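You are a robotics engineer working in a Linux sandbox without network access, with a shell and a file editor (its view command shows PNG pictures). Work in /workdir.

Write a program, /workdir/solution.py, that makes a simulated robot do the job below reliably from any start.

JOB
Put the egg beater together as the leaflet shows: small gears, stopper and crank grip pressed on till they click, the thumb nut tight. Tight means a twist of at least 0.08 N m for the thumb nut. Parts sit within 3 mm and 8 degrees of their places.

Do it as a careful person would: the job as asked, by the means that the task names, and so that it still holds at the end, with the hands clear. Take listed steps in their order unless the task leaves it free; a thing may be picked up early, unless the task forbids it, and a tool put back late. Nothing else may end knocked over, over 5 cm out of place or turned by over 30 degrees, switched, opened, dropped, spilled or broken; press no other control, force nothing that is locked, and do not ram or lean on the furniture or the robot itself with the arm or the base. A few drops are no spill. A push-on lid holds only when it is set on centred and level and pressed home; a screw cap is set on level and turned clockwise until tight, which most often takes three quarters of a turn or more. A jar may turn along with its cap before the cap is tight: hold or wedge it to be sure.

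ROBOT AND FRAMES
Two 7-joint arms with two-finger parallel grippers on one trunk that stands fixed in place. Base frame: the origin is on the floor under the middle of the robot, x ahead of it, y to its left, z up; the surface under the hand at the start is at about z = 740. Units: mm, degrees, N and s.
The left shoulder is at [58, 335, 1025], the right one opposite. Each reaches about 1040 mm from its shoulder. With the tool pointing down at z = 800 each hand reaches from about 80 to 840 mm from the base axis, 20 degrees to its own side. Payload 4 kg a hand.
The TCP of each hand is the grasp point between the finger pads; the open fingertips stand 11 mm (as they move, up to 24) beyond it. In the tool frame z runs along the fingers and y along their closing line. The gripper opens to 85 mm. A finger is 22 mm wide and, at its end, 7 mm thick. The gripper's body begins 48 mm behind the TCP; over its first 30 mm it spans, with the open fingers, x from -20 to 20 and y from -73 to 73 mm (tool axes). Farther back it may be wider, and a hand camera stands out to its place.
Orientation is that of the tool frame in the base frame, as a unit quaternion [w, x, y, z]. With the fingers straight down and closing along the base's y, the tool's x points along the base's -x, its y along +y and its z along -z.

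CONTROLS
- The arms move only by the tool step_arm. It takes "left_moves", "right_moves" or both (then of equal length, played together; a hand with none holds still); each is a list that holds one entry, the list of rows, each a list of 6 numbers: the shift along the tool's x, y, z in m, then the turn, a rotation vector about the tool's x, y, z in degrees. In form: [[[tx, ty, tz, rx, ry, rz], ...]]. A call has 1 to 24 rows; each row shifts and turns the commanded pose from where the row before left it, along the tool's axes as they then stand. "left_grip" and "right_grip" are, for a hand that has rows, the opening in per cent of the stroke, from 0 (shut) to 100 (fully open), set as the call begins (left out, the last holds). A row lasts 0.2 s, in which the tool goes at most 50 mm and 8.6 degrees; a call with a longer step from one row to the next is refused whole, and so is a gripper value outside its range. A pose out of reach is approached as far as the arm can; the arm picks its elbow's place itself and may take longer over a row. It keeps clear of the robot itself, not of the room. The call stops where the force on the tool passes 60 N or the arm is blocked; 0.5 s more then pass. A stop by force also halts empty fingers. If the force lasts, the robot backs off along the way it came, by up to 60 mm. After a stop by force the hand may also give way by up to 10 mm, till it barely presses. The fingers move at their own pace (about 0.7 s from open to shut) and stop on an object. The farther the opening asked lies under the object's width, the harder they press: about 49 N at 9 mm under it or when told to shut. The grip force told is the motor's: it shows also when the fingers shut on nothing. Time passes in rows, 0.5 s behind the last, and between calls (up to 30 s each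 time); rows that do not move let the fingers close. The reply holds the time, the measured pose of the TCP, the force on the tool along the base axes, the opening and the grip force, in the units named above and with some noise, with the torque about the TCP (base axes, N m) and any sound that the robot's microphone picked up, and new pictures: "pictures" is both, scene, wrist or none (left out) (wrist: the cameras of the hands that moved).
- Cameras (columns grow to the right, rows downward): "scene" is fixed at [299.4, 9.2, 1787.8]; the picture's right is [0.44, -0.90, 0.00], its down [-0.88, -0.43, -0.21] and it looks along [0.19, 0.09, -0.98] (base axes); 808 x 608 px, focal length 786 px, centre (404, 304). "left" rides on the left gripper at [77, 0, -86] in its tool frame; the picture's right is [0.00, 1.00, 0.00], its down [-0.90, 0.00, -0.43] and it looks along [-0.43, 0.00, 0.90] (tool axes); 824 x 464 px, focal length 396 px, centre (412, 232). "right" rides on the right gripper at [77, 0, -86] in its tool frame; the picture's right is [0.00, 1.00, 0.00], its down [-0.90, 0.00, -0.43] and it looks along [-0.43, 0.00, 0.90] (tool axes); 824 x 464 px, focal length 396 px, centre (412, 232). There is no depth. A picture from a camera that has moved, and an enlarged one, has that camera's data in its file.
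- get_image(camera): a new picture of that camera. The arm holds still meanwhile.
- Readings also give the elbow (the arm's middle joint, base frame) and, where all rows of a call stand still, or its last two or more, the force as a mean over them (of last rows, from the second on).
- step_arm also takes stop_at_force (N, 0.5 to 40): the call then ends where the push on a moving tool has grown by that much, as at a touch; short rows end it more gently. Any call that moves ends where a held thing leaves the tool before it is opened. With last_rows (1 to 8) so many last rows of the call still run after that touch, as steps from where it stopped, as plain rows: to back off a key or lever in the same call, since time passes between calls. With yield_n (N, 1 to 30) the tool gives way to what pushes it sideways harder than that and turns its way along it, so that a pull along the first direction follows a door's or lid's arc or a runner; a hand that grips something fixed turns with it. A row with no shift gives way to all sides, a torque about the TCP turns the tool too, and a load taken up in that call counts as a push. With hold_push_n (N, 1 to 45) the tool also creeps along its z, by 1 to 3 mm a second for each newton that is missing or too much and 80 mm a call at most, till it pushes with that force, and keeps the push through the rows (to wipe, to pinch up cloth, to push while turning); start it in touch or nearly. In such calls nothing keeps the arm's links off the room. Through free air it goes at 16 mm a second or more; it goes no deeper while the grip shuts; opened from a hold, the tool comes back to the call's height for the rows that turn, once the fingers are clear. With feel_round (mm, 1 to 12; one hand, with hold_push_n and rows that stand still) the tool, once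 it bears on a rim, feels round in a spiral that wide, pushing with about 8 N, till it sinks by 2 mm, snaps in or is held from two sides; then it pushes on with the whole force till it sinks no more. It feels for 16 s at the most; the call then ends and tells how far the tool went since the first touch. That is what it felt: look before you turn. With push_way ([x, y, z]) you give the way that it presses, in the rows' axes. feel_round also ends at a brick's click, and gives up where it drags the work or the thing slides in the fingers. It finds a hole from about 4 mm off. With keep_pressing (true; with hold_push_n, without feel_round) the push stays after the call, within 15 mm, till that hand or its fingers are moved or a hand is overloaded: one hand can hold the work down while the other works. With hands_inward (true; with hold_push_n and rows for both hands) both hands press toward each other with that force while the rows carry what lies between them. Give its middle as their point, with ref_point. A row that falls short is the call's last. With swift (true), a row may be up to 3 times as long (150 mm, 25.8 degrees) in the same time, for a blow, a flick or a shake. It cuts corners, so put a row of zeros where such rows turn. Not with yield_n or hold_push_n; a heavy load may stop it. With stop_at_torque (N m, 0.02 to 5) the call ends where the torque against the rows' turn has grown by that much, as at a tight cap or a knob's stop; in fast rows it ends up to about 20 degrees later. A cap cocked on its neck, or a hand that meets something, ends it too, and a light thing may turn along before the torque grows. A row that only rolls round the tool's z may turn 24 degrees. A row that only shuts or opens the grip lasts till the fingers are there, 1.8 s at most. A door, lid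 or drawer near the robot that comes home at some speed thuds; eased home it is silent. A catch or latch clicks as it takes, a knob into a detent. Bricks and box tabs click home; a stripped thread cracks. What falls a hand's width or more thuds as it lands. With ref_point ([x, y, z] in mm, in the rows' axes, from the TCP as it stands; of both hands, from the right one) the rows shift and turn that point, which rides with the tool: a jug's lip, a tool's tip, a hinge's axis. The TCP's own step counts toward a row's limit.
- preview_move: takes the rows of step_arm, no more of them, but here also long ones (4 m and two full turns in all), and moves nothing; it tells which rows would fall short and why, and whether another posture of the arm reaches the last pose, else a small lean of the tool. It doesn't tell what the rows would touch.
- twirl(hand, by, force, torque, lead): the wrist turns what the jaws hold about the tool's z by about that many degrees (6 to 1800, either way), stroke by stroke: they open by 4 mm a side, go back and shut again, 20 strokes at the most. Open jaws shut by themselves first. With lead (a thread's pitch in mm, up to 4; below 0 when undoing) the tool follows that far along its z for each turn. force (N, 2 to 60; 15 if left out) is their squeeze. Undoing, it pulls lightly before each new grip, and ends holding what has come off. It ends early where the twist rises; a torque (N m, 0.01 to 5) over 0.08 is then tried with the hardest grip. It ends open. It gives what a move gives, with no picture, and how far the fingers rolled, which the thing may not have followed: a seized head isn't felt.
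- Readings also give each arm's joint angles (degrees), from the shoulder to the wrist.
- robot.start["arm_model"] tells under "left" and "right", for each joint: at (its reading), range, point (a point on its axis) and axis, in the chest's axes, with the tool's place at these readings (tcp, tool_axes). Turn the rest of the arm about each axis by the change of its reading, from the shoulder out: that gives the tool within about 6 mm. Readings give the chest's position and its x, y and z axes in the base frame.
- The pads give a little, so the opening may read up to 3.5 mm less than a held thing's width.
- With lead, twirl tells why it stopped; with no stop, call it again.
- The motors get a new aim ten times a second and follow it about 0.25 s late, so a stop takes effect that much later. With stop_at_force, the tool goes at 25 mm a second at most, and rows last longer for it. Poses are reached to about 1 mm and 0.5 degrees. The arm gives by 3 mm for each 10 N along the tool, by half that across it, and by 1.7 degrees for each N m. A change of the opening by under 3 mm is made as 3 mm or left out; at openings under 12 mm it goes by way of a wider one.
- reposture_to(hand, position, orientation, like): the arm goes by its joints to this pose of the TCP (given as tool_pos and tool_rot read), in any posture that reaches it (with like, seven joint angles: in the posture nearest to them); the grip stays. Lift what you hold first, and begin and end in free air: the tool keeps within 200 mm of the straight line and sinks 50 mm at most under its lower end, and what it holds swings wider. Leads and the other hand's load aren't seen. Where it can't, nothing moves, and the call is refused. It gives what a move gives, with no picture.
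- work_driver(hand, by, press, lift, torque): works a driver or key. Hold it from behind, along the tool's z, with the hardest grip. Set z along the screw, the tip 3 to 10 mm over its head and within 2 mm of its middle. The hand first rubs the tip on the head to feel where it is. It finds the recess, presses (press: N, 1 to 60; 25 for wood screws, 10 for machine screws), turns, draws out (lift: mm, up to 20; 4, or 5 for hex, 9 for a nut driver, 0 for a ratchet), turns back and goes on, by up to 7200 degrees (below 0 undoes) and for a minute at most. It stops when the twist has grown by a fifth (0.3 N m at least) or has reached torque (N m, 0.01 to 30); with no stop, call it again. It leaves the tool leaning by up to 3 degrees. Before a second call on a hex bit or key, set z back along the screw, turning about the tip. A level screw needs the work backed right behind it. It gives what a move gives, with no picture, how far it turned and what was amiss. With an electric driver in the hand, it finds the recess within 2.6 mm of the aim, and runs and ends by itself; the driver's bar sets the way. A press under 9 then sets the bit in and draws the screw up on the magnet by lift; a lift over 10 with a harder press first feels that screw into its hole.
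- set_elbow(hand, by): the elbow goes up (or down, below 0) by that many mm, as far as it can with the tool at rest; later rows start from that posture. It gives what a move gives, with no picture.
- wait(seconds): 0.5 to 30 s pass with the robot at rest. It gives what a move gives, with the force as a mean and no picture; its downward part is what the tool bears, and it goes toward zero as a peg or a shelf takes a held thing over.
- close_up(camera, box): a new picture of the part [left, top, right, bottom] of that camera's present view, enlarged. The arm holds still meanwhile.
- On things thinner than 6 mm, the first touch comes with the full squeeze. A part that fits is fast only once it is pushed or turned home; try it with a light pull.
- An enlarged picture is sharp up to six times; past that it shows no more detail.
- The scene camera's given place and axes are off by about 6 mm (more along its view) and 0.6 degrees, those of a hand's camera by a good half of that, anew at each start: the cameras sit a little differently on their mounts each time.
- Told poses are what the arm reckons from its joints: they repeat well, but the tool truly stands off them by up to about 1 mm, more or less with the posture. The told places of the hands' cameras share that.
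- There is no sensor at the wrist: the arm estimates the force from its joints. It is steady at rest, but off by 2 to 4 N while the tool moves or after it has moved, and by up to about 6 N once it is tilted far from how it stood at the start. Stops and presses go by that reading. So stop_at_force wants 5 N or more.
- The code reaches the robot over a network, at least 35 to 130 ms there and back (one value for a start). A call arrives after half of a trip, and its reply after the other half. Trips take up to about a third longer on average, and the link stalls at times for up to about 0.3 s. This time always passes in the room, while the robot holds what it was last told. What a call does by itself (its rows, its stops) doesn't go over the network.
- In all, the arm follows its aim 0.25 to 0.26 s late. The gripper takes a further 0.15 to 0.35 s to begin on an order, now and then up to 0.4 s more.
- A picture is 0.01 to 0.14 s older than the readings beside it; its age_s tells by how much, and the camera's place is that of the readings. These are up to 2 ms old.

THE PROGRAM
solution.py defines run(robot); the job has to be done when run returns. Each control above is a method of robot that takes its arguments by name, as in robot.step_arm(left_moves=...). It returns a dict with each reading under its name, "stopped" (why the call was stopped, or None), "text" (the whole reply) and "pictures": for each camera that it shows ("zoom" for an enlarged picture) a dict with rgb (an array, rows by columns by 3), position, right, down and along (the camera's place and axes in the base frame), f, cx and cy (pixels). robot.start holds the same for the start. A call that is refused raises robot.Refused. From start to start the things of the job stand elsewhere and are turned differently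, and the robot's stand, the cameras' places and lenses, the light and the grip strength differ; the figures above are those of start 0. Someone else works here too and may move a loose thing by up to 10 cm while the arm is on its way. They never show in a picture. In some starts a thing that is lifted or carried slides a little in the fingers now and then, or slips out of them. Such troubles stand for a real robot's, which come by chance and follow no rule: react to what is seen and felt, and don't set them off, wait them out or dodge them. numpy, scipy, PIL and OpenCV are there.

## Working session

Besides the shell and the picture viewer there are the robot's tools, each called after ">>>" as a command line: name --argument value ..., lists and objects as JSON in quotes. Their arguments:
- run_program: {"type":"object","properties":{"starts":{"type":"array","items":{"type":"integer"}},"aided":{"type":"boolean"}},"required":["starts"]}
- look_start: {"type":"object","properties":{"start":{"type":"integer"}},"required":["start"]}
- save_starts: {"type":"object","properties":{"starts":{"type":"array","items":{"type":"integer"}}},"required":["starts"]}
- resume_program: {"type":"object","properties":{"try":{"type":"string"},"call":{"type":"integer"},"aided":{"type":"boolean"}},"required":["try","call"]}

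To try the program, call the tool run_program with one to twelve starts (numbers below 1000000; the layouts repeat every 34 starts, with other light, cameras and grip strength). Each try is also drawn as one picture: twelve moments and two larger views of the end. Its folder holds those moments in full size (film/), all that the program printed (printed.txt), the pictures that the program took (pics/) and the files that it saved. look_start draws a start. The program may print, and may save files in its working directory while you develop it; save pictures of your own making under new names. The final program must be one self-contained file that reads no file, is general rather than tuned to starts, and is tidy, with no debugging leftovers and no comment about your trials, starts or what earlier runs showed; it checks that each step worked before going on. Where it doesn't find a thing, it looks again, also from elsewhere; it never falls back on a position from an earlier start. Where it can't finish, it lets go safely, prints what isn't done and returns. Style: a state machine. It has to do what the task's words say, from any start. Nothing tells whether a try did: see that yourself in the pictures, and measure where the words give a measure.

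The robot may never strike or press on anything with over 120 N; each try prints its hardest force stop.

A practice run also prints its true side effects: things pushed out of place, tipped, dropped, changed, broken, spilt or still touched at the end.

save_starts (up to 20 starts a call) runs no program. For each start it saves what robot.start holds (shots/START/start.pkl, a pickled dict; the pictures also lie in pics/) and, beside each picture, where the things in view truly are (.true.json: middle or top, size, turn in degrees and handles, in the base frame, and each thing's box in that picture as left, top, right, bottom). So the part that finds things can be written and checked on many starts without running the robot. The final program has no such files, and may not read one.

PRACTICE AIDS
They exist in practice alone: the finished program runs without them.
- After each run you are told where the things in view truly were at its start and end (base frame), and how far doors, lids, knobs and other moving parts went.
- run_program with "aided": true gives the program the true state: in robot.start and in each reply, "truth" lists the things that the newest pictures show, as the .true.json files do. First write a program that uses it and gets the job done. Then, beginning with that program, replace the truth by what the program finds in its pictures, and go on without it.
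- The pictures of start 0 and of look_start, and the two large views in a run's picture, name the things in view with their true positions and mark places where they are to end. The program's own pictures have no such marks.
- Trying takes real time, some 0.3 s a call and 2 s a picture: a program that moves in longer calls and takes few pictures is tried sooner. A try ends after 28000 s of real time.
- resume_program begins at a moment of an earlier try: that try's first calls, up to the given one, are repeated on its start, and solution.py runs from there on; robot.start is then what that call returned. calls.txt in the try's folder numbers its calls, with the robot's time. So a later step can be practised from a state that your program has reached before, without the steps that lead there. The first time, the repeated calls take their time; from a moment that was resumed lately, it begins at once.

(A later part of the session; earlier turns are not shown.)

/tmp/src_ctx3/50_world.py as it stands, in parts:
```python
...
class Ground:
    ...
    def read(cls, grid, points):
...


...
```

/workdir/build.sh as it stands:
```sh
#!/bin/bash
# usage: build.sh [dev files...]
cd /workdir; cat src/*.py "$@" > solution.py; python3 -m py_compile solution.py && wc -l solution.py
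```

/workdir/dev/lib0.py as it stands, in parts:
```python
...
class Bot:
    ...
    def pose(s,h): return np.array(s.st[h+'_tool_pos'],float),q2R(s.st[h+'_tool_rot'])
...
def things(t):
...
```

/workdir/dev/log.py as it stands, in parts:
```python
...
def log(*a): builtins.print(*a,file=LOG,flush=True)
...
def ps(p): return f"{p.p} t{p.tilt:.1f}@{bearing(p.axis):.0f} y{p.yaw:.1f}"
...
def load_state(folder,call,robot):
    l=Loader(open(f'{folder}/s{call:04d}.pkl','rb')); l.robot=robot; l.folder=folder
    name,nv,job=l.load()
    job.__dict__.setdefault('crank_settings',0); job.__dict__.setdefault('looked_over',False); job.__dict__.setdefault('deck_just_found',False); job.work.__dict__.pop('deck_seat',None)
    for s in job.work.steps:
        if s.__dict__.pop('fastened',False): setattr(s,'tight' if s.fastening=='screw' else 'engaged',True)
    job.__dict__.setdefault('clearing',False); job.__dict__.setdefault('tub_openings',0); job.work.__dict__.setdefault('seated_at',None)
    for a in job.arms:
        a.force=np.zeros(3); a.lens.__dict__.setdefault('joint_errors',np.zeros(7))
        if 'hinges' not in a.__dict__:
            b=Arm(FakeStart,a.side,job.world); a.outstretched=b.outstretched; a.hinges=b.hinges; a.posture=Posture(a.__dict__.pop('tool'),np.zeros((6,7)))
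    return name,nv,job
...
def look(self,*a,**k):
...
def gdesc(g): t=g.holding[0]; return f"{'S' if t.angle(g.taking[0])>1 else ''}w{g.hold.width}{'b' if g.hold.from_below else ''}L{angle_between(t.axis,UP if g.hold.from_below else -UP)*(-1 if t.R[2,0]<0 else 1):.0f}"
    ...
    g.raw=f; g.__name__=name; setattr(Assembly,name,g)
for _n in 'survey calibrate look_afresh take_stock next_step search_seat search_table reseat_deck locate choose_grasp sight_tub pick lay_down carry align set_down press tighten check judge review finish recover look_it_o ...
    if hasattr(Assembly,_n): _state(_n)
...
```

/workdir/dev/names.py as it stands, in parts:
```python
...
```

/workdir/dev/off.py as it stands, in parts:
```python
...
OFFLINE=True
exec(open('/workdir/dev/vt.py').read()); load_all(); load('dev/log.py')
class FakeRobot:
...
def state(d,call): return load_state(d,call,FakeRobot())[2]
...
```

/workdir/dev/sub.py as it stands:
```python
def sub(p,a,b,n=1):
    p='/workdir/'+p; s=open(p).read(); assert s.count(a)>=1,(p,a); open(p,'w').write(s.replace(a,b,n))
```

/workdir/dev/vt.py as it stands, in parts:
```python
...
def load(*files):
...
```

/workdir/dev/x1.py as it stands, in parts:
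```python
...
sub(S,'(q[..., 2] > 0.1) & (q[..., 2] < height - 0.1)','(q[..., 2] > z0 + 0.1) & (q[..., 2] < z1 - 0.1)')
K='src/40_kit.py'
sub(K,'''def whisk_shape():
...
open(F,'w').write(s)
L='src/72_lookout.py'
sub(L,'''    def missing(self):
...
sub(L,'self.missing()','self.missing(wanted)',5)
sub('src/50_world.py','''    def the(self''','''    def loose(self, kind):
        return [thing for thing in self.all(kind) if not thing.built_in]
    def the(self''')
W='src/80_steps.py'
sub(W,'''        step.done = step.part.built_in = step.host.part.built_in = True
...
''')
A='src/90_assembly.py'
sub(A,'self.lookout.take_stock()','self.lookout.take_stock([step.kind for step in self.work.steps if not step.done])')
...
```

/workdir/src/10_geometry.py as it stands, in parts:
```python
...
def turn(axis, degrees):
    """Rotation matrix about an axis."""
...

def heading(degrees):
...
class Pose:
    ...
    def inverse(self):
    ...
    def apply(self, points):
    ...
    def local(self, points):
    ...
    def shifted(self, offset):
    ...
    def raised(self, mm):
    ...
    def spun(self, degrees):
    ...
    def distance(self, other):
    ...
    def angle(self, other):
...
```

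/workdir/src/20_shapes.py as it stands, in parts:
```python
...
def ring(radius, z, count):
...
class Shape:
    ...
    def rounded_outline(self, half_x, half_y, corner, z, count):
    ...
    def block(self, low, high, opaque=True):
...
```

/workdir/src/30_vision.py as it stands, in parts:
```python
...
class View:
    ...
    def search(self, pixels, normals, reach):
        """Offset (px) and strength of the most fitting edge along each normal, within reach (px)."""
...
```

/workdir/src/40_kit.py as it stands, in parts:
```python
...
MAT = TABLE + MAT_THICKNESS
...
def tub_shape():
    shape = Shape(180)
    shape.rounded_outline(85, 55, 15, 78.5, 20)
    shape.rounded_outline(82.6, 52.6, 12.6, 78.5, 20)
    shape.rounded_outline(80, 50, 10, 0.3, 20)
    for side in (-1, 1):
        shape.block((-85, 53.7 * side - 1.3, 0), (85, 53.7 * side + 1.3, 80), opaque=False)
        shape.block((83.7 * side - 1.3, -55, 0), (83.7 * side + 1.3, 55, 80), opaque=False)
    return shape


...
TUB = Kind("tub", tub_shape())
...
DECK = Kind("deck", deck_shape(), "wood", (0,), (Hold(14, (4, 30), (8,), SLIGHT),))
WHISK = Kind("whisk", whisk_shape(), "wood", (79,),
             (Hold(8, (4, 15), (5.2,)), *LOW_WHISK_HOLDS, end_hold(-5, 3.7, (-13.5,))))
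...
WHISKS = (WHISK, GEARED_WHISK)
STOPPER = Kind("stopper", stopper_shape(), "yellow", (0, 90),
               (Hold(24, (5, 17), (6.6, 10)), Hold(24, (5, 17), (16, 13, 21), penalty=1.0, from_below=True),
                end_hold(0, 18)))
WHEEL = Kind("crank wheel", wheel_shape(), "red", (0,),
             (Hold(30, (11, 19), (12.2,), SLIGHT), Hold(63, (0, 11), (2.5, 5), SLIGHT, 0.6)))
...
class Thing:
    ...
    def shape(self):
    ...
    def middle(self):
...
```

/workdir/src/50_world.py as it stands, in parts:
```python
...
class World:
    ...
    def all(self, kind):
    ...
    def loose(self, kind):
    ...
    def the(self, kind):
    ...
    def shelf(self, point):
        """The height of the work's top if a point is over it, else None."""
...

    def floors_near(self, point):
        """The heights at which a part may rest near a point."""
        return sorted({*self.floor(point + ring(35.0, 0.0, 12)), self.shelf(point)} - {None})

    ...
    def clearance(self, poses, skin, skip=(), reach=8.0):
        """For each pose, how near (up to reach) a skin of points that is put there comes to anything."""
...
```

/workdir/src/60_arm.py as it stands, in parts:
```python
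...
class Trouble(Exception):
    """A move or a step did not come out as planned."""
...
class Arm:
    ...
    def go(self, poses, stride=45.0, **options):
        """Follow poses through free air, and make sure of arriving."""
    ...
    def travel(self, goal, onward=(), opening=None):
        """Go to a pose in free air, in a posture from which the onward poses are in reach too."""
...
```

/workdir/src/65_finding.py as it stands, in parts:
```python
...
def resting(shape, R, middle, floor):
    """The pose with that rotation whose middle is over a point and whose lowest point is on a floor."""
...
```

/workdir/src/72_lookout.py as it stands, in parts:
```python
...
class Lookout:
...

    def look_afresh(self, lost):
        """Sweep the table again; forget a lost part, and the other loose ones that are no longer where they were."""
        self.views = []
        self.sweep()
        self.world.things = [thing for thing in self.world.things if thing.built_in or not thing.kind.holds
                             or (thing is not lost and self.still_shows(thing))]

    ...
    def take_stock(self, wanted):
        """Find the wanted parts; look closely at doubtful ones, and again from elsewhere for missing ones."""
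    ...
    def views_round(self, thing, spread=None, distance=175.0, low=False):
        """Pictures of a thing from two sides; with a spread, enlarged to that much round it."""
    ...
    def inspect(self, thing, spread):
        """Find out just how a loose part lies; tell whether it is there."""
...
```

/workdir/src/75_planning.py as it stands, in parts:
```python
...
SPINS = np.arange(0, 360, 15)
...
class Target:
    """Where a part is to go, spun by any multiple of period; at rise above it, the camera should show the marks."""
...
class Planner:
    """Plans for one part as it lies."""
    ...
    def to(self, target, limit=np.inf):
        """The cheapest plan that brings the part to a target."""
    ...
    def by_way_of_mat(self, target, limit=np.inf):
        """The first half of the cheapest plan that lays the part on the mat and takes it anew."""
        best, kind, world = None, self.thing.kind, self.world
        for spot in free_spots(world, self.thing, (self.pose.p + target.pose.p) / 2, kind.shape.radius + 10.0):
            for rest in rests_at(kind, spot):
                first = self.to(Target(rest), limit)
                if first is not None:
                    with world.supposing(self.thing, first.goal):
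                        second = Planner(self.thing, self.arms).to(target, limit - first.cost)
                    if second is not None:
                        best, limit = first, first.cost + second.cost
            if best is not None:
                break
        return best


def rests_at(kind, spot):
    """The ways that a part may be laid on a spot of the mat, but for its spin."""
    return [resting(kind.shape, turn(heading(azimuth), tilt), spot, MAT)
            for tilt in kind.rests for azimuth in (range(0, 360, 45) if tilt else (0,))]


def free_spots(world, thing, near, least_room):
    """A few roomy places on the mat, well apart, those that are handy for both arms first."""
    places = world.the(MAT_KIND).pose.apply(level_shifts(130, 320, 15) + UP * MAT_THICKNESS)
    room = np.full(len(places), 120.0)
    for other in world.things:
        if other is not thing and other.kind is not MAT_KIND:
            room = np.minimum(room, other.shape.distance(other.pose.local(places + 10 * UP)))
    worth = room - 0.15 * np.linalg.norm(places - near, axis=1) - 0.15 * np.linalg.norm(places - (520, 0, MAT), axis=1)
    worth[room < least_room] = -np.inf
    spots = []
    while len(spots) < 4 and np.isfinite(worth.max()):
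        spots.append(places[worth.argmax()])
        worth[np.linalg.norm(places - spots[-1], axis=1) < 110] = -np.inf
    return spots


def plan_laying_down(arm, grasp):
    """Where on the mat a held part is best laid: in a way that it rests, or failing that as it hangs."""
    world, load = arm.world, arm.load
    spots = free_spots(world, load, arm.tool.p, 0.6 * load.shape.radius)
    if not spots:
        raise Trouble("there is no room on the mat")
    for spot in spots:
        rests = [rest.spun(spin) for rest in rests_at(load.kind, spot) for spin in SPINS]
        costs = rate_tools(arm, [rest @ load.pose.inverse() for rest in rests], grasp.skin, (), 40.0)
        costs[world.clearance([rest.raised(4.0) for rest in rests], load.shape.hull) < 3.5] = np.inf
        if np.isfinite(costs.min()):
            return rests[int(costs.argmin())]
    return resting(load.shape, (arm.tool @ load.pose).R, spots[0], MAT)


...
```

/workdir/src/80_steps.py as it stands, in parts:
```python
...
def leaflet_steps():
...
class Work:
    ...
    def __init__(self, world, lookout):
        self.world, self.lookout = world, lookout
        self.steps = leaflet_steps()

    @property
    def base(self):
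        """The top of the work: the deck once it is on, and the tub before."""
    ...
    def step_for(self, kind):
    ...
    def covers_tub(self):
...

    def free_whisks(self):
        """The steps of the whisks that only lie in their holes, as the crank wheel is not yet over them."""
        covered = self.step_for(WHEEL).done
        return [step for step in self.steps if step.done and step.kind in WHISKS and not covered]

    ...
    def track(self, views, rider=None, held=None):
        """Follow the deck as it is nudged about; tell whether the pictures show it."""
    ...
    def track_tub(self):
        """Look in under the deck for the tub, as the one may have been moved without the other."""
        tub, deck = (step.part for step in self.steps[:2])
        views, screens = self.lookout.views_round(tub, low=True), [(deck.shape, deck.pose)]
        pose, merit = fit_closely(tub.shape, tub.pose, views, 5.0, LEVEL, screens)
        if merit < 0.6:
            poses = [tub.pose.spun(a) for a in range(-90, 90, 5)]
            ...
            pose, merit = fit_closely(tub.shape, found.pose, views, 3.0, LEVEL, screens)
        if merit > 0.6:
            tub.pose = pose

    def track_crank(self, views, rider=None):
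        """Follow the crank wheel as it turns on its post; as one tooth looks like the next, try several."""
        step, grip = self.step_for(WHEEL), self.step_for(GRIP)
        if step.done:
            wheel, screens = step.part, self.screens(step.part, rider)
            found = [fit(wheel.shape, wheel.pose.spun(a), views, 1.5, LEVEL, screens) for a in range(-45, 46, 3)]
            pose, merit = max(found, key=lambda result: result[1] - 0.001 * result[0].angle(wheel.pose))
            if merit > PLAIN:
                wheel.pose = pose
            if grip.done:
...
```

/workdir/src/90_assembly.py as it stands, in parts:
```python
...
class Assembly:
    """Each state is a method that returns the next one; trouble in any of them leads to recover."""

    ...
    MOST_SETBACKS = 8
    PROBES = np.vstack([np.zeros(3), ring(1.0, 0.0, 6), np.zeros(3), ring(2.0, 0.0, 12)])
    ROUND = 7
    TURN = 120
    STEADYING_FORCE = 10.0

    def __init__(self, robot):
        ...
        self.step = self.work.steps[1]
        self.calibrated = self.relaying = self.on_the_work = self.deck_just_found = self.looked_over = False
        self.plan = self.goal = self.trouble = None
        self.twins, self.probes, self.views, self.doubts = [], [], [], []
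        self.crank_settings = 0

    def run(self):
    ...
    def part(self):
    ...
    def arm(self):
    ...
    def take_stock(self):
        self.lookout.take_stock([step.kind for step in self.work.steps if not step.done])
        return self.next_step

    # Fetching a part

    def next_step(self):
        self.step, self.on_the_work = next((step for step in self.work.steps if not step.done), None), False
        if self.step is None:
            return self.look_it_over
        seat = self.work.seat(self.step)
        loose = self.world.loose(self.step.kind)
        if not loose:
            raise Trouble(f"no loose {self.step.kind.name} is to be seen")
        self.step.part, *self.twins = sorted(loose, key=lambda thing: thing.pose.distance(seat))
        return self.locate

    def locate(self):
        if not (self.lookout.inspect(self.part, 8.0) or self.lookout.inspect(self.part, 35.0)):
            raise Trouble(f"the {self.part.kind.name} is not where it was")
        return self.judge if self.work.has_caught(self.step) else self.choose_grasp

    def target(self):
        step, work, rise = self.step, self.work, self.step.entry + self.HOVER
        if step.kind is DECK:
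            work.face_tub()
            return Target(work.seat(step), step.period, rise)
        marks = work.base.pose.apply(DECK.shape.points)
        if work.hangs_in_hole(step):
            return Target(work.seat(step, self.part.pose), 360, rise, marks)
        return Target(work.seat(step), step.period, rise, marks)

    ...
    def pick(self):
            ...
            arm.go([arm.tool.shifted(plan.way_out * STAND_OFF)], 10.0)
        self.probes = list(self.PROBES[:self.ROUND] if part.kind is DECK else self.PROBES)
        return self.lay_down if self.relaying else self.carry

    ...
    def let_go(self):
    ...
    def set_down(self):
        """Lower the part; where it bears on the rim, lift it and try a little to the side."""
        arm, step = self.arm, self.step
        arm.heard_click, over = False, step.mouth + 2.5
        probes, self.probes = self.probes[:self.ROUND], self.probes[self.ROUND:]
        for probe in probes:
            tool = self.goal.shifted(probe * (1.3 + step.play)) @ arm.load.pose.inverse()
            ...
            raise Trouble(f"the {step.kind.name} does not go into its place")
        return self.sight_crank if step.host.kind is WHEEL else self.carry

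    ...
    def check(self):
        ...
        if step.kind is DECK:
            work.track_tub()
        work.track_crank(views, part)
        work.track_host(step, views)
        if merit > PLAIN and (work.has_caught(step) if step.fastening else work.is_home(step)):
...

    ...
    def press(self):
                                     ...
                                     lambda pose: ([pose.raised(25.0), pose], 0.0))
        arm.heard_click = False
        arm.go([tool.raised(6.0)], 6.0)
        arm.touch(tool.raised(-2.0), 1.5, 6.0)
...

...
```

View /workdir/runs/054_start388/film.png

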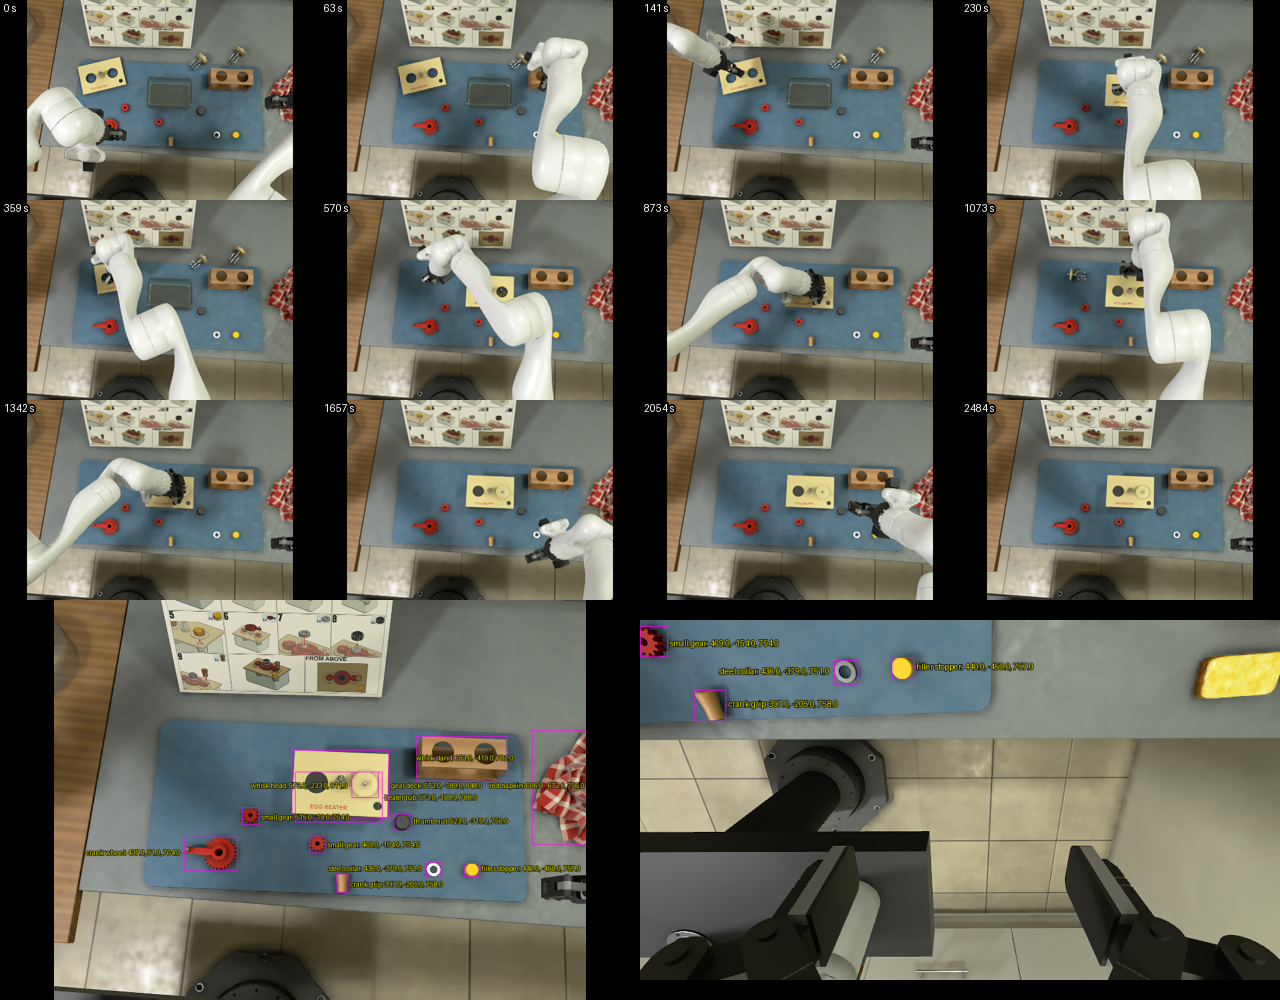

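```bash
cd /workdir && cat > /tmp/e2.py <<'X'
exec(open('/workdir/dev/sub.py').read())
sub('src/40_kit.py','''    shape.rounded_outline(80, 50, 10, 0.3, 20)
''','''    shape.rounded_outline(80, 50, 10, 0.3, 20)
    shape.block((-85, -55, 0), (85, 55, 3), opaque=False)
''')
sub('src/50_world.py','''    def floors_near(self, point):''','''    def in_tub(self, thing):
        return self.shelf(thing.middle) is not None and thing.middle[2] < MAT + 50.0

    def floors_near(self, point):''')
sub('src/75_planning.py','''            if best is not None:
                break
        return best

''','''            if best is not None:
                break
        return best

    def onto_mat(self):
        """The cheapest plan that just lays the part aside."""
        best, kind, world = None, self.thing.kind, self.world
        spins = SPINS[::2] if kind.shape.spin_period == 360 else SPINS[:1]
        for spot in free_spots(world, self.thing, self.pose.p, 0.6 * kind.shape.radius):
            rests = [rest.spun(spin) for rest in rests_at(kind, spot) for spin in spins]
            for rest in itertools.compress(rests, fit_on_mat(world, self.thing, rests)):
                best = self.to(Target(rest, kind.shape.spin_period or 15), best.cost if best else np.inf) or best
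            if best is not None:
                break
        return best

''')
sub('src/75_planning.py','''def free_spots(''','''def fit_on_mat(world, thing, rests):
    """Whether a thing would lie clear of the others at each of some poses."""
    return world.clearance([rest.raised(6.0) for rest in rests], thing.shape.hull, (thing,)) > 5.0


def free_spots(''')
sub('src/75_planning.py','''        costs[world.clearance([rest.raised(4.0) for rest in rests], load.shape.hull) < 3.5] = np.inf
''','''        costs[~fit_on_mat(world, load, rests)] = np.inf
''')

sub('src/80_steps.py','''        self.steps = leaflet_steps()
''','''        self.steps = leaflet_steps()
        self.seated_at = None
''')
sub('src/80_steps.py','''    def free_whisks(self):''','''    def take_back(self, part):
        """The step of a part that is to be laid aside, which is then yet to be done."""
        step = next(step for step in self.steps
                    if step.kind is part.kind and (step.done and step.part is part or not step.done | part.built_in))
        step.part, step.done, part.built_in = part, False, False
        self.step_for(TUB).part.built_in = self.step_for(DECK).done
        return step

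    def has_swallowed_whisk(self):
        """Whether a whisk may have fallen through its hole: it shows in the tub, or nowhere while the deck is on."""
        wanted = sum(step.kind in WHISKS and not step.done for step in self.steps)
        sunk = [self.world.in_tub(thing) for kind in WHISKS for thing in self.world.loose(kind)]
        return not self.step_for(STOPPER).done and (any(sunk) or (len(sunk) < wanted and self.base.kind is DECK))

    def free_whisks(self):''')
sub('src/80_steps.py','''        if merit > 0.6:
            tub.pose = pose

''','''        if merit > 0.6:
            tub.pose = pose
        self.seated_at = deck.pose if self.covers_tub() else None

    def has_left_tub(self):
        """Whether the deck has come off the tub, which is looked into whenever the deck has moved."""
        deck = self.base.pose
        if self.seated_at is None or deck.distance(self.seated_at) > 4.0 or deck.angle(self.seated_at) > 4.0:
            self.track_tub()
        return self.seated_at is None

''')

A='src/90_assembly.py'
sub(A,'''    PROBES = np.vstack([np.zeros(3), ring(1.0, 0.0, 6), np.zeros(3), ring(2.0, 0.0, 12)])
    ROUND = 7
''','''    MOST_CLEARINGS = 4
    PROBE_ROUNDS = np.split(np.vstack([np.zeros((2, 3)), ring(1.0, 0.0, 6), np.zeros(3), ring(2.0, 0.0, 12)]),
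                            (1, 8, 15))
''')
sub(A,'''        self.calibrated = self.relaying = self.on_the_work = self.deck_just_found = self.looked_over = False
''','''        self.calibrated = self.relaying = self.clearing = False
        self.on_the_work = self.deck_just_found = self.looked_over = False
''')
sub(A,'''        self.crank_settings = 0
''','''        self.crank_settings = self.clearings = 0
''')
sub(A,'''        self.lookout.take_stock([step.kind for step in self.work.steps if not step.done])
        return self.next_step

    # Fetching a part
''','''        self.lookout.take_stock([step.kind for step in self.work.steps if not step.done])
        if not self.clearing and self.clearings < self.MOST_CLEARINGS and self.work.has_swallowed_whisk():
            self.clearing, self.clearings = True, self.clearings + 1
        return self.next_step

    # Getting a whisk out of the tub

    def clear_tub(self):
        """Lay aside what is on the tub and in it, from the top down."""
        world = self.world
        parts = [thing for thing in world.things if thing.kind.holds and world.shelf(thing.middle)]
        if not parts:
            return self.look_into_tub
        self.step = self.work.take_back(min(parts, key=lambda part: (world.in_tub(part), part.kind is DECK)))
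        return self.locate

    def choose_spot(self):
        self.plan, self.relaying = Planner(self.part, self.arms, self.step.grasps_tried).onto_mat(), True
        if self.plan is None:
            raise Trouble(f"the {self.part.kind.name} cannot be laid aside")
        return self.pick

    def look_into_tub(self):
        self.clearing = False
        self.lookout.look_afresh()
        self.lookout.views += self.lookout.views_round(self.work.base)
        return self.take_stock

    # Fetching a part
''')
sub(A,'''            return self.look_it_over
        seat = self.work.seat(self.step)
''','''            return self.look_it_over
        if self.clearing:
            return self.clear_tub
        seat = self.work.seat(self.step)
''')
sub(A,'''            raise Trouble(f"the {self.part.kind.name} is not where it was")
        return self.judge if''','''            raise Trouble(f"the {self.part.kind.name} is not where it was")
        if self.clearing:
            return self.choose_spot if self.world.shelf(self.part.middle) else self.clear_tub
        return self.judge if''')
sub(A,'''        self.probes = list(self.PROBES[:self.ROUND] if part.kind is DECK else self.PROBES)
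''','''        self.probes = self.PROBE_ROUNDS[:2 if part.kind is DECK else None]
''')
sub(A,'''        """Lower the part; where it bears on the rim, lift it and try a little to the side."""''',
'''        """Lower the part; where it bears on the rim, lift it, and align it anew or try a little to the side."""''')
sub(A,'''        probes, self.probes = self.probes[:self.ROUND], self.probes[self.ROUND:]
''','''        probes, *self.probes = self.probes
''')
sub(A,'''        return self.sight_crank if step.host.kind is WHEEL else self.carry''','''        return self.sight_crank if step.host.kind is WHEEL and len(probes) > 1 else self.carry''')
sub(A,'''        if step.kind is DECK:
            work.track_tub()
        work.track_crank(views, part)''','''        if step.kind is DECK:
            work.track_tub()
        elif work.has_left_tub():
            return self.reseat_deck
        work.track_crank(views, part)''')
sub(A,'''        arm.heard_click = False
        arm.go([tool.raised(6.0)], 6.0)''','''        before, arm.heard_click = self.part.pose, False
        self.work.track([arm.look()], self.part)
        tool = tool.shifted((self.part.pose.p - before.p) * (1.0, 1.0, 0.0))
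        arm.go([tool.raised(25.0), tool.raised(6.0)], 6.0)''')
sub(A,'''        work.track_tub()
        handle, hold =''','''        work.track_tub()
        work.seated_at = None
        handle, hold =''')
sub('src/72_lookout.py','def look_afresh(self, lost):','def look_afresh(self, lost=None):')
sub('dev/log.py',"job.__dict__.setdefault('tub_openings',0)","job.__dict__.setdefault('clearings',0)")
sub('dev/log.py',"sight_crank leave_in_place'","sight_crank leave_in_place clear_tub choose_spot look_into_tub'")
X
python3 /tmp/e2.py; ./build.sh; python3 dev/names.py
cat > /tmp/t1.py <<'X'
exec(open('/workdir/dev/off.py').read())
import multiprocessing as mp
def work(a):
    d,seed=a
    t=open(d+'/log.txt').read()
    call=int(re.search(r'== next_step @(\d+)',t)[1]); job=state(d,call); w=job.world
    rng=np.random.default_rng(seed); tub=w.the(TUB)
    wh=w.all(WHISK)[0]
    while True:
        tilt=rng.choice([79,79,79,79,180])
        wh.pose=resting(WHISK.shape,turn(heading(rng.uniform(0,360)),tilt if tilt<180 else 160),tub.pose.apply((rng.uniform(15,70)*rng.choice([-1,1]),rng.uniform(-30,30),0)),MAT+3.2)
        q=tub.pose.local(wh.hull)
        if np.all(np.abs(q[:,:2])<(82.4,52.4)): break
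    t0=time.time(); p=Planner(wh,job.arms).onto_mat()
    q=tub.pose.local(wh.pose.p)
    return f"{d[-8:]} tilt {tilt} flange {q} axis {tub.pose.R.T@wh.pose.axis} -> "+(f"{p.arm.side} {gdesc(p.grasp)} cost {p.cost:.1f}" if p else 'NONE')+f" t{time.time()-t0:.0f}"
if __name__=='__main__':
    ds=sorted(glob.glob('/workdir/runs/043_*'))
    with mp.Pool(2) as P:
        for o in P.imap(work,[(ds[k%10],k) for k in range(24)]): print(o,flush=True)
X
time python3 /tmp/t1.py
```

```text
2904 solution.py
unused ['__matmul__']
long []
start102 tilt 79 flange [53.13  1.77 26.66] axis [0.94 0.28 0.19] -> left w9L90 cost 2.2 t0
start107 tilt 180 flange [-39.37  -4.44  19.26] axis [-0.33 -0.07 -0.94] -> right w26bL-60 cost 7.6 t0
start113 tilt 79 flange [-26.83  27.46  26.63] axis [0.5  0.85 0.19] -> NONE t0
start118 tilt 79 flange [ 19.18 -13.46  26.53] axis [-0.75 -0.63  0.19] -> right w9L90 cost 2.1 t0
start119 tilt 79 flange [ 15.81 -14.19  26.47] axis [-0.39 -0.9   0.19] -> left w9L90 cost 2.1 t0
start127 tilt 79 flange [34.84  8.06 26.38] axis [-0.37  0.91  0.19] -> right w9L90 cost 3.8 t0
start128 tilt 79 flange [ 46.7  -27.02  26.71] axis [ 0.5  -0.85  0.19] -> right w9L90 cost 5.8 t0
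start130 tilt 180 flange [ 51.64 -11.43  19.26] axis [-0.26  0.22 -0.94] -> right w26bL-75 cost 12.7 t0
start132 tilt 79 flange [-53.6    9.22  26.55] axis [-0.92 -0.35  0.19] -> right w9L90 cost 2.5 t0
start133 tilt 180 flange [-29.43  22.05  19.26] axis [ 0.09  0.33 -0.94] -> right w26bL-60 cost 7.3 t0
start102 tilt 180 flange [47.89 14.44 19.25] axis [-0.22 -0.26 -0.94] -> right w26bL-60 cost 12.9 t0
start107 tilt 79 flange [20.13 17.41 26.34] axis [-0.66  0.73  0.19] -> left w9L90 cost 2.1 t0
start113 tilt 79 flange [-46.56 -11.33  26.49] axis [-0.92  0.34  0.19] -> right w9L90 cost 3.0 t0
start118 tilt 180 flange [54.89 -8.02 19.26] axis [-0.21  0.27 -0.94] -> right w26bL-60 cost 13.2 t0
start119 tilt 79 flange [49.36 34.25 26.57] axis [-0.33  0.92  0.19] -> left w9L90 cost 8.2 t0
start127 tilt 180 flange [ 30.62 -20.18  19.25] axis [-0.14  0.31 -0.94] -> left Sw26bL-75 cost 10.7 t0
start128 tilt 79 flange [ 40.08 -19.78  26.43] axis [ 0.87 -0.46  0.19] -> right w9L90 cost 2.1 t0
start130 tilt 79 flange [ 32.71 -26.4   26.7 ] axis [-0.56 -0.8   0.19] -> right w9L90 cost 3.2 t0
start132 tilt 180 flange [-32.33 -17.4   19.26] axis [-0.08  0.33 -0.94] -> right w26bL-60 cost 7.7 t0
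start133 tilt 79 flange [-50.44 -16.67  26.53] axis [-0.89  0.42  0.19] -> right w9L90 cost 2.5 t0
start102 tilt 180 flange [-14.01  -0.34  19.26] axis [ 0.33 -0.07 -0.94] -> left w26bL-60 cost 7.3 t0
start107 tilt 79 flange [ 5.97 21.04 26.53] axis [-0.86  0.47  0.19] -> left w9L90 cost 2.1 t0
start113 tilt 79 flange [-27.44 -12.08  26.53] axis [-0.33 -0.92  0.19] -> right w9L90 cost 2.8 t0
start118 tilt 79 flange [12.78  1.31 26.67] axis [-0.58  0.79  0.19] -> right w9L90 cost 3.9 t0
real	0m4.614s
user	0m8.184s
sys	0m0.305s
```

```bash
cd /workdir && cat > /tmp/e3.py <<'X'
exec(open('/workdir/dev/sub.py').read())
sub('src/80_steps.py','''        step = next(step for step in self.steps
                    if step.kind is part.kind and (step.done and step.part is part or not step.done | part.built_in))
''','''        step = next(step for step in self.steps if step.kind is part.kind and step.done == part.built_in
                    and (step.part is part or not step.done))
''')
X
python3 /tmp/e3.py
cat > dev/sink.py <<'X'

# dev: drop a whisk into the tub before the deck goes on, and forget it
STOP_AFTER='second whisk'
_ns=Assembly.next_step; SUNK=[]
def _sink(self):
    if SUNK: return _ns(self)
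    SUNK.append(1); w=self.world; tub=w.the(TUB)
    rng=np.random.default_rng(int(abs(self.arms[0].lens.mount.p[0])*1e4))
    self.step=self.work.step_for(WHISK)
    for wh in w.loose(WHISK):
        self.step.part=wh; self.lookout.inspect(wh,8.0); pl=Planner(wh,self.arms); wh.pose=pl.pose; plan=None
        spot=tub.pose.apply((rng.choice([-35,35]),0,0))
        for tilt in rng.permutation([0,79,130,170,45]):
            for az in rng.permutation(8)*45:
                plan=plan or pl.to(Target(resting(WHISK.shape,turn(heading(az),tilt),spot,MAT+50)),6.0)
        if plan: break
    log('SINK',plan and ps(plan.goal))
    self.plan,self.relaying=plan,True; self.pick(); arm=self.arm
    arm.travel(plan.goal@arm.load.pose.inverse()); self.let_go(); w.things.remove(wh)
    self.step.part=None; self.step.grasps_tried=[]; self.relaying=False
    return _ns(self)
Assembly.next_step=_sink; _sink.__name__='next_step'
X
./build.sh dev/log.py dev/sink.py; python3 dev/names.py
```

```text
3049 solution.py
unused ['__matmul__']
long []
```

>>> run_program --starts '[400,113,388,130,262,102]' --aided true

```text
start 400: the program ran to its end; ended at 267 s after 168 calls; force stops 0; side effects: beater whisk0 is still touched; picture: runs/058_start400/film.png
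truly, at the start (base frame, mm): beater tub middle [589.0, -135.0, 788.0], turned -87.0 degrees; gear deck middle [641.0, 139.0, 774.0], turned 21.0 degrees; whisk head middle [666.0, -261.0, 767.0], turned 103.0 degrees; whisk head middle [484.0, -322.0, 767.0], turned 53.0 degrees; crank wheel middle [408.0, 115.0, 764.0], turned -146.0 degrees; steel collar middle [548.0, -21.0, 751.0], turned -107.0 degrees; small gear middle [646.0, -17.0, 754.0], turned 176.0 degrees; small gear middle [712.0, -168.0, 754.0], turned 9.0 degrees; thumb nut middle [469.0, -80.0, 756.0], turned -70.0 degrees; crank grip middle [666.0, -170.0, 758.0], turned 139.0 degrees; filler stopper middle [378.0, -327.0, 749.0], turned 162.0 degrees; egg beater board middle [559.0, -137.0, 744.0], turned -87.0 degrees; whisk stand middle [671.0, -366.0, 782.0], turned -87.0 degrees; egg beater leaflet middle [892.0, -6.0, 873.0], turned -85.0 degrees
truly, at the end (base frame, mm): beater tub middle [589.0, -135.0, 788.0], turned -87.0 degrees; gear deck middle [641.0, 139.0, 774.0], turned 21.0 degrees; whisk head middle [667.0, -261.0, 768.0], turned 102.0 degrees; whisk head middle [484.0, -322.0, 767.0], turned 53.0 degrees; crank wheel middle [408.0, 115.0, 764.0], turned -146.0 degrees; steel collar middle [548.0, -21.0, 751.0], turned -107.0 degrees; small gear middle [646.0, -17.0, 754.0], turned 176.0 degrees; small gear middle [712.0, -168.0, 754.0], turned 9.0 degrees; thumb nut middle [469.0, -80.0, 756.0], turned -70.0 degrees; crank grip middle [666.0, -170.0, 758.0], turned 139.0 degrees; filler stopper middle [378.0, -327.0, 749.0], turned 162.0 degrees; whisk stand middle [671.0, -366.0, 782.0], turned -87.0 degrees; egg beater board middle [559.0, -137.0, 744.0], turned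 -87.0 degrees; egg beater leaflet middle [892.0, -6.0, 873.0], turned -85.0 degrees; red napkin middle [606.0, -622.0, 756.0], its own corners [[567.0, -650.0, 741.0], [511.0, -584.0, 741.0], [587.0, -526.0, 750.0], [716.0, -712.0, 741.0]], 27% lying open; egg carrier middle [625.0, 525.0, 770.0], turned -90.0 degrees
.pose.p - self.seat(step).p
                                 ~~~~~~~~~^^^^^^
  File "solution.py", line 2147, in seat
    seat = Pose(step.host.part.pose.apply(step.seat), self.base.pose.spun(step.spin).R)
                ^^^^^^^^^^^^^^^^^^^
AttributeError: 'NoneType' object has no attribute 'pose'

start 113: the program ran to its end; ended at 229 s after 146 calls; force stops 0; side effects: beater whisk1 is still touched; picture: runs/058_start113/film.png
truly, at the start (base frame, mm): beater tub middle [746.0, -98.0, 788.0], turned -89.0 degrees; gear deck middle [699.0, 89.0, 774.0], turned 94.0 degrees; whisk head middle [505.0, -246.0, 767.0], turned 114.0 degrees; whisk head middle [578.0, -87.0, 767.0], turned -122.0 degrees; crank wheel middle [526.0, 204.0, 764.0], turned -31.0 degrees; steel collar middle [641.0, -145.0, 751.0], turned 79.0 degrees; small gear middle [744.0, -453.0, 754.0], turned -25.0 degrees; small gear middle [785.0, -338.0, 752.0], turned -169.0 degrees; thumb nut middle [564.0, -344.0, 756.0], turned 21.0 degrees; crank grip middle [551.0, -288.0, 758.0], turned -81.0 degrees; filler stopper middle [416.0, 34.0, 749.0], turned -21.0 degrees; whisk stand middle [709.0, -324.0, 782.0], turned -89.0 degrees; red napkin middle [656.0, -622.0, 756.0], its own corners [[617.0, -650.0, 741.0], [561.0, -584.0, 741.0], [637.0, -526.0, 750.0], [766.0, -711.0, 741.0]], 27% lying open; egg beater board middle [605.0, -91.0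, 744.0], turned -89.0 degrees
truly, at the end (base frame, mm): beater tub middle [746.0, -98.0, 788.0], turned -89.0 degrees; gear deck middle [699.0, 89.0, 774.0], turned 94.0 degrees; whisk head middle [505.0, -246.0, 767.0], turned 114.0 degrees; whisk head middle [578.0, -88.0, 767.0], turned -122.0 degrees; crank wheel middle [526.0, 204.0, 764.0], turned -31.0 degrees; steel collar middle [641.0, -145.0, 751.0], turned 79.0 degrees; small gear middle [744.0, -453.0, 754.0], turned -25.0 degrees; small gear middle [785.0, -338.0, 752.0], turned -169.0 degrees; thumb nut middle [564.0, -344.0, 756.0], turned 21.0 degrees; crank grip middle [551.0, -288.0, 758.0], turned -81.0 degrees; filler stopper middle [416.0, 34.0, 749.0], turned -21.0 degrees; egg beater board middle [605.0, -91.0, 744.0], turned -89.0 degrees; whisk stand middle [709.0, -324.0, 782.0], turned -89.0 degrees; egg beater leaflet middle [943.0, -96.0, 873.0], turned -97.0 degrees; egg carrier middle [675.0, 525.0, 770.0], turned -90.0 degrees
.pose.p - self.seat(step).p
                                 ~~~~~~~~~^^^^^^
  File "solution.py", line 2147, in seat
    seat = Pose(step.host.part.pose.apply(step.seat), self.base.pose.spun(step.spin).R)
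                ^^^^^^^^^^^^^^^^^^^
AttributeError: 'NoneType' object has no attribute 'pose'

start 388: the program ran to its end; ended at 239 s after 157 calls; force stops 0; side effects: beater whisk1 is still touched; picture: runs/058_start388/film.png
truly, at the start (base frame, mm): beater tub middle [576.0, -186.0, 788.0], turned -88.0 degrees; gear deck middle [639.0, 88.0, 774.0], turned -71.0 degrees; whisk head middle [723.0, -294.0, 763.0], turned 46.0 degrees; whisk head middle [765.0, -450.0, 759.0], turned 42.0 degrees; crank wheel middle [437.0, 51.0, 764.0], turned 90.0 degrees; steel collar middle [435.0, -379.0, 751.0], turned 64.0 degrees; small gear middle [514.0, -19.0, 754.0], turned -168.0 degrees; small gear middle [469.0, -154.0, 754.0], turned -126.0 degrees; thumb nut middle [523.0, -315.0, 756.0], turned 95.0 degrees; crank grip middle [397.0, -205.0, 758.0], turned 115.0 degrees; filler stopper middle [440.0, -450.0, 757.0], turned 94.0 degrees; whisk stand middle [653.0, -419.0, 782.0], turned -88.0 degrees; red napkin middle [606.0, -672.0, 756.0], its own corners [[567.0, -700.0, 741.0], [511.0, -635.0, 741.0], [587.0, -576.0, 750.0], [716.0, -762.0, 741.0]], 27% lying open; egg beater board middle [546.0, -187.0, 744.0], turned -88.0 degrees
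truly, at the end (base frame, mm): beater tub middle [576.0, -186.0, 788.0], turned -88.0 degrees; gear deck middle [639.0, 88.0, 774.0], turned -71.0 degrees; whisk head middle [723.0, -294.0, 763.0], turned 46.0 degrees; whisk head middle [765.0, -451.0, 759.0], turned 43.0 degrees; crank wheel middle [437.0, 51.0, 764.0], turned 90.0 degrees; steel collar middle [435.0, -379.0, 751.0], turned 64.0 degrees; small gear middle [514.0, -19.0, 754.0], turned -168.0 degrees; small gear middle [469.0, -154.0, 754.0], turned -126.0 degrees; thumb nut middle [523.0, -315.0, 756.0], turned 95.0 degrees; crank grip middle [397.0, -205.0, 758.0], turned 115.0 degrees; filler stopper middle [440.0, -450.0, 757.0], turned 94.0 degrees; whisk stand middle [653.0, -419.0, 782.0], turned -88.0 degrees; red napkin middle [606.0, -672.0, 756.0], its own corners [[567.0, -700.0, 741.0], [511.0, -635.0, 741.0], [587.0, -576.0, 750.0], [716.0, -762.0, 741.0]], 27% lying open; egg beater board middle [546.0, -187.0, 744.0], turned -88.0 degrees; egg beater leaflet middle [874.0, -50.0, 873.0], turned -87.0 degrees
.pose.p - self.seat(step).p
                                 ~~~~~~~~~^^^^^^
  File "solution.py", line 2147, in seat
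    seat = Pose(step.host.part.pose.apply(step.seat), self.base.pose.spun(step.spin).R)
                ^^^^^^^^^^^^^^^^^^^
AttributeError: 'NoneType' object has no attribute 'pose'

start 130: the program ran to its end; ended at 290 s after 172 calls; force stops 0; side effects: beater whisk1 is still touched; picture: runs/058_start130/film.png
truly, at the start (base frame, mm): beater tub middle [692.0, -30.0, 788.0], turned -87.0 degrees; gear deck middle [658.0, 153.0, 774.0], turned -6.0 degrees; whisk head middle [554.0, -244.0, 767.0], turned 148.0 degrees; whisk head middle [496.0, -376.0, 767.0], turned 117.0 degrees; crank wheel middle [417.0, 134.0, 764.0], turned -92.0 degrees; steel collar middle [484.0, -232.0, 751.0], turned -119.0 degrees; small gear middle [404.0, -185.0, 754.0], turned 164.0 degrees; small gear middle [690.0, -479.0, 752.0], turned -123.0 degrees; thumb nut middle [562.0, -64.0, 756.0], turned 120.0 degrees; crank grip middle [609.0, -234.0, 758.0], turned -11.0 degrees; filler stopper middle [744.0, -200.0, 750.0], turned -85.0 degrees; egg beater board middle [560.0, -110.0, 744.0], turned -89.0 degrees; whisk stand middle [666.0, -342.0, 782.0], turned -89.0 degrees
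truly, at the end (base frame, mm): beater tub middle [692.0, -30.0, 788.0], turned -87.0 degrees; gear deck middle [658.0, 153.0, 774.0], turned -6.0 degrees; whisk head middle [554.0, -244.0, 767.0], turned 148.0 degrees; whisk head middle [496.0, -377.0, 767.0], turned 117.0 degrees; crank wheel middle [417.0, 134.0, 764.0], turned -92.0 degrees; steel collar middle [484.0, -232.0, 751.0], turned -119.0 degrees; small gear middle [404.0, -185.0, 754.0], turned 164.0 degrees; small gear middle [690.0, -479.0, 752.0], turned -123.0 degrees; thumb nut middle [562.0, -64.0, 756.0], turned 120.0 degrees; crank grip middle [609.0, -234.0, 758.0], turned -11.0 degrees; filler stopper middle [744.0, -200.0, 750.0], turned -85.0 degrees; whisk stand middle [666.0, -342.0, 782.0], turned -89.0 degrees; egg beater board middle [560.0, -110.0, 744.0], turned -89.0 degrees; red napkin middle [606.0, -622.0, 756.0], its own corners [[567.0, -650.0, 741.0], [511.0, -584.0, 741.0], [587.0, -526.0, 750.0], [716.0, -712.0, 741.0]], 27% lying open; egg carrier middle [625.0, 525.0, 770.0], turned -90.0 degrees
.pose.p - self.seat(step).p
                                 ~~~~~~~~~^^^^^^
  File "solution.py", line 2147, in seat
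    seat = Pose(step.host.part.pose.apply(step.seat), self.base.pose.spun(step.spin).R)
                ^^^^^^^^^^^^^^^^^^^
AttributeError: 'NoneType' object has no attribute 'pose'

start 262: the program ran to its end; ended at 271 s after 175 calls; force stops 0; side effects: beater whisk0 is still touched; picture: runs/058_start262/film.png
truly, at the start (base frame, mm): beater tub middle [543.0, -3.0, 788.0], turned -140.0 degrees; gear deck middle [582.0, 269.0, 774.0], turned 179.0 degrees; whisk head middle [550.0, -310.0, 767.0], turned 70.0 degrees; whisk head middle [474.0, -116.0, 767.0], turned 178.0 degrees; crank wheel middle [388.0, 363.0, 764.0], turned 144.0 degrees; steel collar middle [686.0, -34.0, 750.0], turned -18.0 degrees; small gear middle [626.0, -326.0, 754.0], turned -35.0 degrees; small gear middle [356.0, -51.0, 754.0], turned 131.0 degrees; thumb nut middle [406.0, 227.0, 756.0], turned -17.0 degrees; crank grip middle [346.0, -200.0, 758.0], turned -180.0 degrees; filler stopper middle [363.0, 48.0, 757.0], turned -178.0 degrees; whisk stand middle [609.0, -206.0, 782.0], turned -91.0 degrees; egg beater board middle [514.0, 31.0, 744.0], turned -91.0 degrees
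truly, at the end (base frame, mm): beater tub middle [543.0, -3.0, 788.0], turned -140.0 degrees; gear deck middle [582.0, 269.0, 774.0], turned 179.0 degrees; whisk head middle [550.0, -310.0, 768.0], turned 69.0 degrees; whisk head middle [474.0, -116.0, 767.0], turned 178.0 degrees; crank wheel middle [388.0, 363.0, 764.0], turned 144.0 degrees; steel collar middle [686.0, -34.0, 750.0], turned -18.0 degrees; small gear middle [626.0, -326.0, 754.0], turned -35.0 degrees; small gear middle [356.0, -51.0, 754.0], turned 131.0 degrees; thumb nut middle [406.0, 227.0, 756.0], turned -17.0 degrees; crank grip middle [346.0, -200.0, 758.0], turned -180.0 degrees; filler stopper middle [363.0, 48.0, 757.0], turned -178.0 degrees; whisk stand middle [609.0, -206.0, 782.0], turned -91.0 degrees; red napkin middle [556.0, -472.0, 756.0], its own corners [[517.0, -500.0, 741.0], [461.0, -435.0, 741.0], [537.0, -376.0, 750.0], [666.0, -562.0, 741.0]], 27% lying open; egg bread half middle [556.0, -665.0, 748.0], turned -88.0 degrees; egg beater board middle [514.0, 31.0, 744.0], turned -91.0 degrees; egg bread half middle [644.0, -665.0, 748.0], turned -92.0 degrees
.pose.p - self.seat(step).p
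                                 ~~~~~~~~~^^^^^^
  File "solution.py", line 2147, in seat
    seat = Pose(step.host.part.pose.apply(step.seat), self.base.pose.spun(step.spin).R)
                ^^^^^^^^^^^^^^^^^^^
AttributeError: 'NoneType' object has no attribute 'pose'

start 102: the program ran to its end; ended at 295 s after 171 calls; force stops 0; side effects: beater whisk1 is still touched; picture: runs/058_start102/film.png
truly, at the start (base frame, mm): beater tub middle [529.0, -38.0, 788.0], turned -92.0 degrees; gear deck middle [594.0, 241.0, 774.0], turned -143.0 degrees; whisk head middle [624.0, 5.0, 767.0], turned -88.0 degrees; whisk head middle [449.0, -182.0, 767.0], turned 39.0 degrees; crank wheel middle [379.0, 58.0, 764.0], turned 28.0 degrees; steel collar middle [420.0, -25.0, 751.0], turned 99.0 degrees; small gear middle [658.0, -154.0, 754.0], turned -179.0 degrees; small gear middle [343.0, -57.0, 754.0], turned 85.0 degrees; thumb nut middle [361.0, 266.0, 756.0], turned 154.0 degrees; crank grip middle [323.0, 171.0, 754.0], turned 139.0 degrees; filler stopper middle [338.0, -221.0, 757.0], turned -103.0 degrees; whisk stand middle [592.0, -275.0, 782.0], turned -92.0 degrees; egg beater board middle [499.0, -37.0, 744.0], turned -92.0 degrees; red napkin middle [556.0, -572.0, 756.0], its own corners [[517.0, -600.0, 741.0], [461.0, -535.0, 741.0], [537.0, -476.0, 750.0], [666.0, -662.0, 741.0]], 27% lying open
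truly, at the end (base frame, mm): beater tub middle [529.0, -38.0, 788.0], turned -92.0 degrees; gear deck middle [594.0, 241.0, 774.0], turned -143.0 degrees; whisk head middle [624.0, 5.0, 767.0], turned -88.0 degrees; whisk head middle [448.0, -182.0, 768.0], turned 40.0 degrees; crank wheel middle [379.0, 58.0, 764.0], turned 28.0 degrees; steel collar middle [420.0, -25.0, 751.0], turned 99.0 degrees; small gear middle [658.0, -154.0, 754.0], turned -179.0 degrees; small gear middle [343.0, -57.0, 754.0], turned 85.0 degrees; thumb nut middle [361.0, 266.0, 756.0], turned 154.0 degrees; crank grip middle [323.0, 171.0, 754.0], turned 139.0 degrees; filler stopper middle [338.0, -221.0, 757.0], turned -103.0 degrees; whisk stand middle [592.0, -275.0, 782.0], turned -92.0 degrees; egg beater board middle [499.0, -37.0, 744.0], turned -92.0 degrees; red napkin middle [556.0, -572.0, 756.0], its own corners [[517.0, -600.0, 741.0], [461.0, -535.0, 741.0], [537.0, -476.0, 750.0], [666.0, -662.0, 741.0]], 27% lying open; egg carrier middle [575.0, 575.0, 770.0], turned -90.0 degrees; egg beater leaflet middle [852.0, -27.0, 873.0], turned -91.0 degrees
.pose.p - self.seat(step).p
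                                 ~~~~~~~~~^^^^^^
  File "solution.py", line 2147, in seat
    seat = Pose(step.host.part.pose.apply(step.seat), self.base.pose.spun(step.spin).R)
                ^^^^^^^^^^^^^^^^^^^
AttributeError: 'NoneType' object has no attribute 'pose'
```

```bash
cd /workdir && cat > /tmp/e4.py <<'X'
exec(open('/workdir/dev/sub.py').read())
sub('src/80_steps.py','''        wanted = sum(step.kind in WHISKS and not step.done for step in self.steps)
        sunk = [self.world.in_tub(thing) for kind in WHISKS for thing in self.world.loose(kind)]
        return not self.step_for(STOPPER).done and (any(sunk) or (len(sunk) < wanted and self.base.kind is DECK))
''','''        deck = self.step_for(DECK)
        if deck.part is None or self.step_for(STOPPER).done:
            return False
        wanted = sum(step.kind in WHISKS and not step.done for step in self.steps)
        sunk = [self.world.in_tub(thing) for kind in WHISKS for thing in self.world.loose(kind)]
        return any(sunk) or (deck.done and len(sunk) < wanted)
''')
sub('dev/sink.py',"self.step=self.work.step_for(WHISK)","self.step=self.work.step_for(WHISK); self.step.host.part=w.the(DECK)")
X
python3 /tmp/e4.py; ./build.sh dev/log.py dev/sink.py; grep -h SINK runs/058_*/log.txt
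```

```text
3052 solution.py
SINK [529.2   -4.13 860.  ] t0.0@0 y45.0
SINK [746.2 -79.4 846. ] t45.0@-90 y157.8
SINK [689.92   4.12 860.  ] t0.0@0 y-15.0
SINK [557.34   4.75 818.37] t130.0@-135 y3.1
SINK [ 561.2  -238.46  821.06] t79.0@-135 y-63.3
SINK [ 578.94 -182.96  818.37] t130.0@-135 y67.6
```

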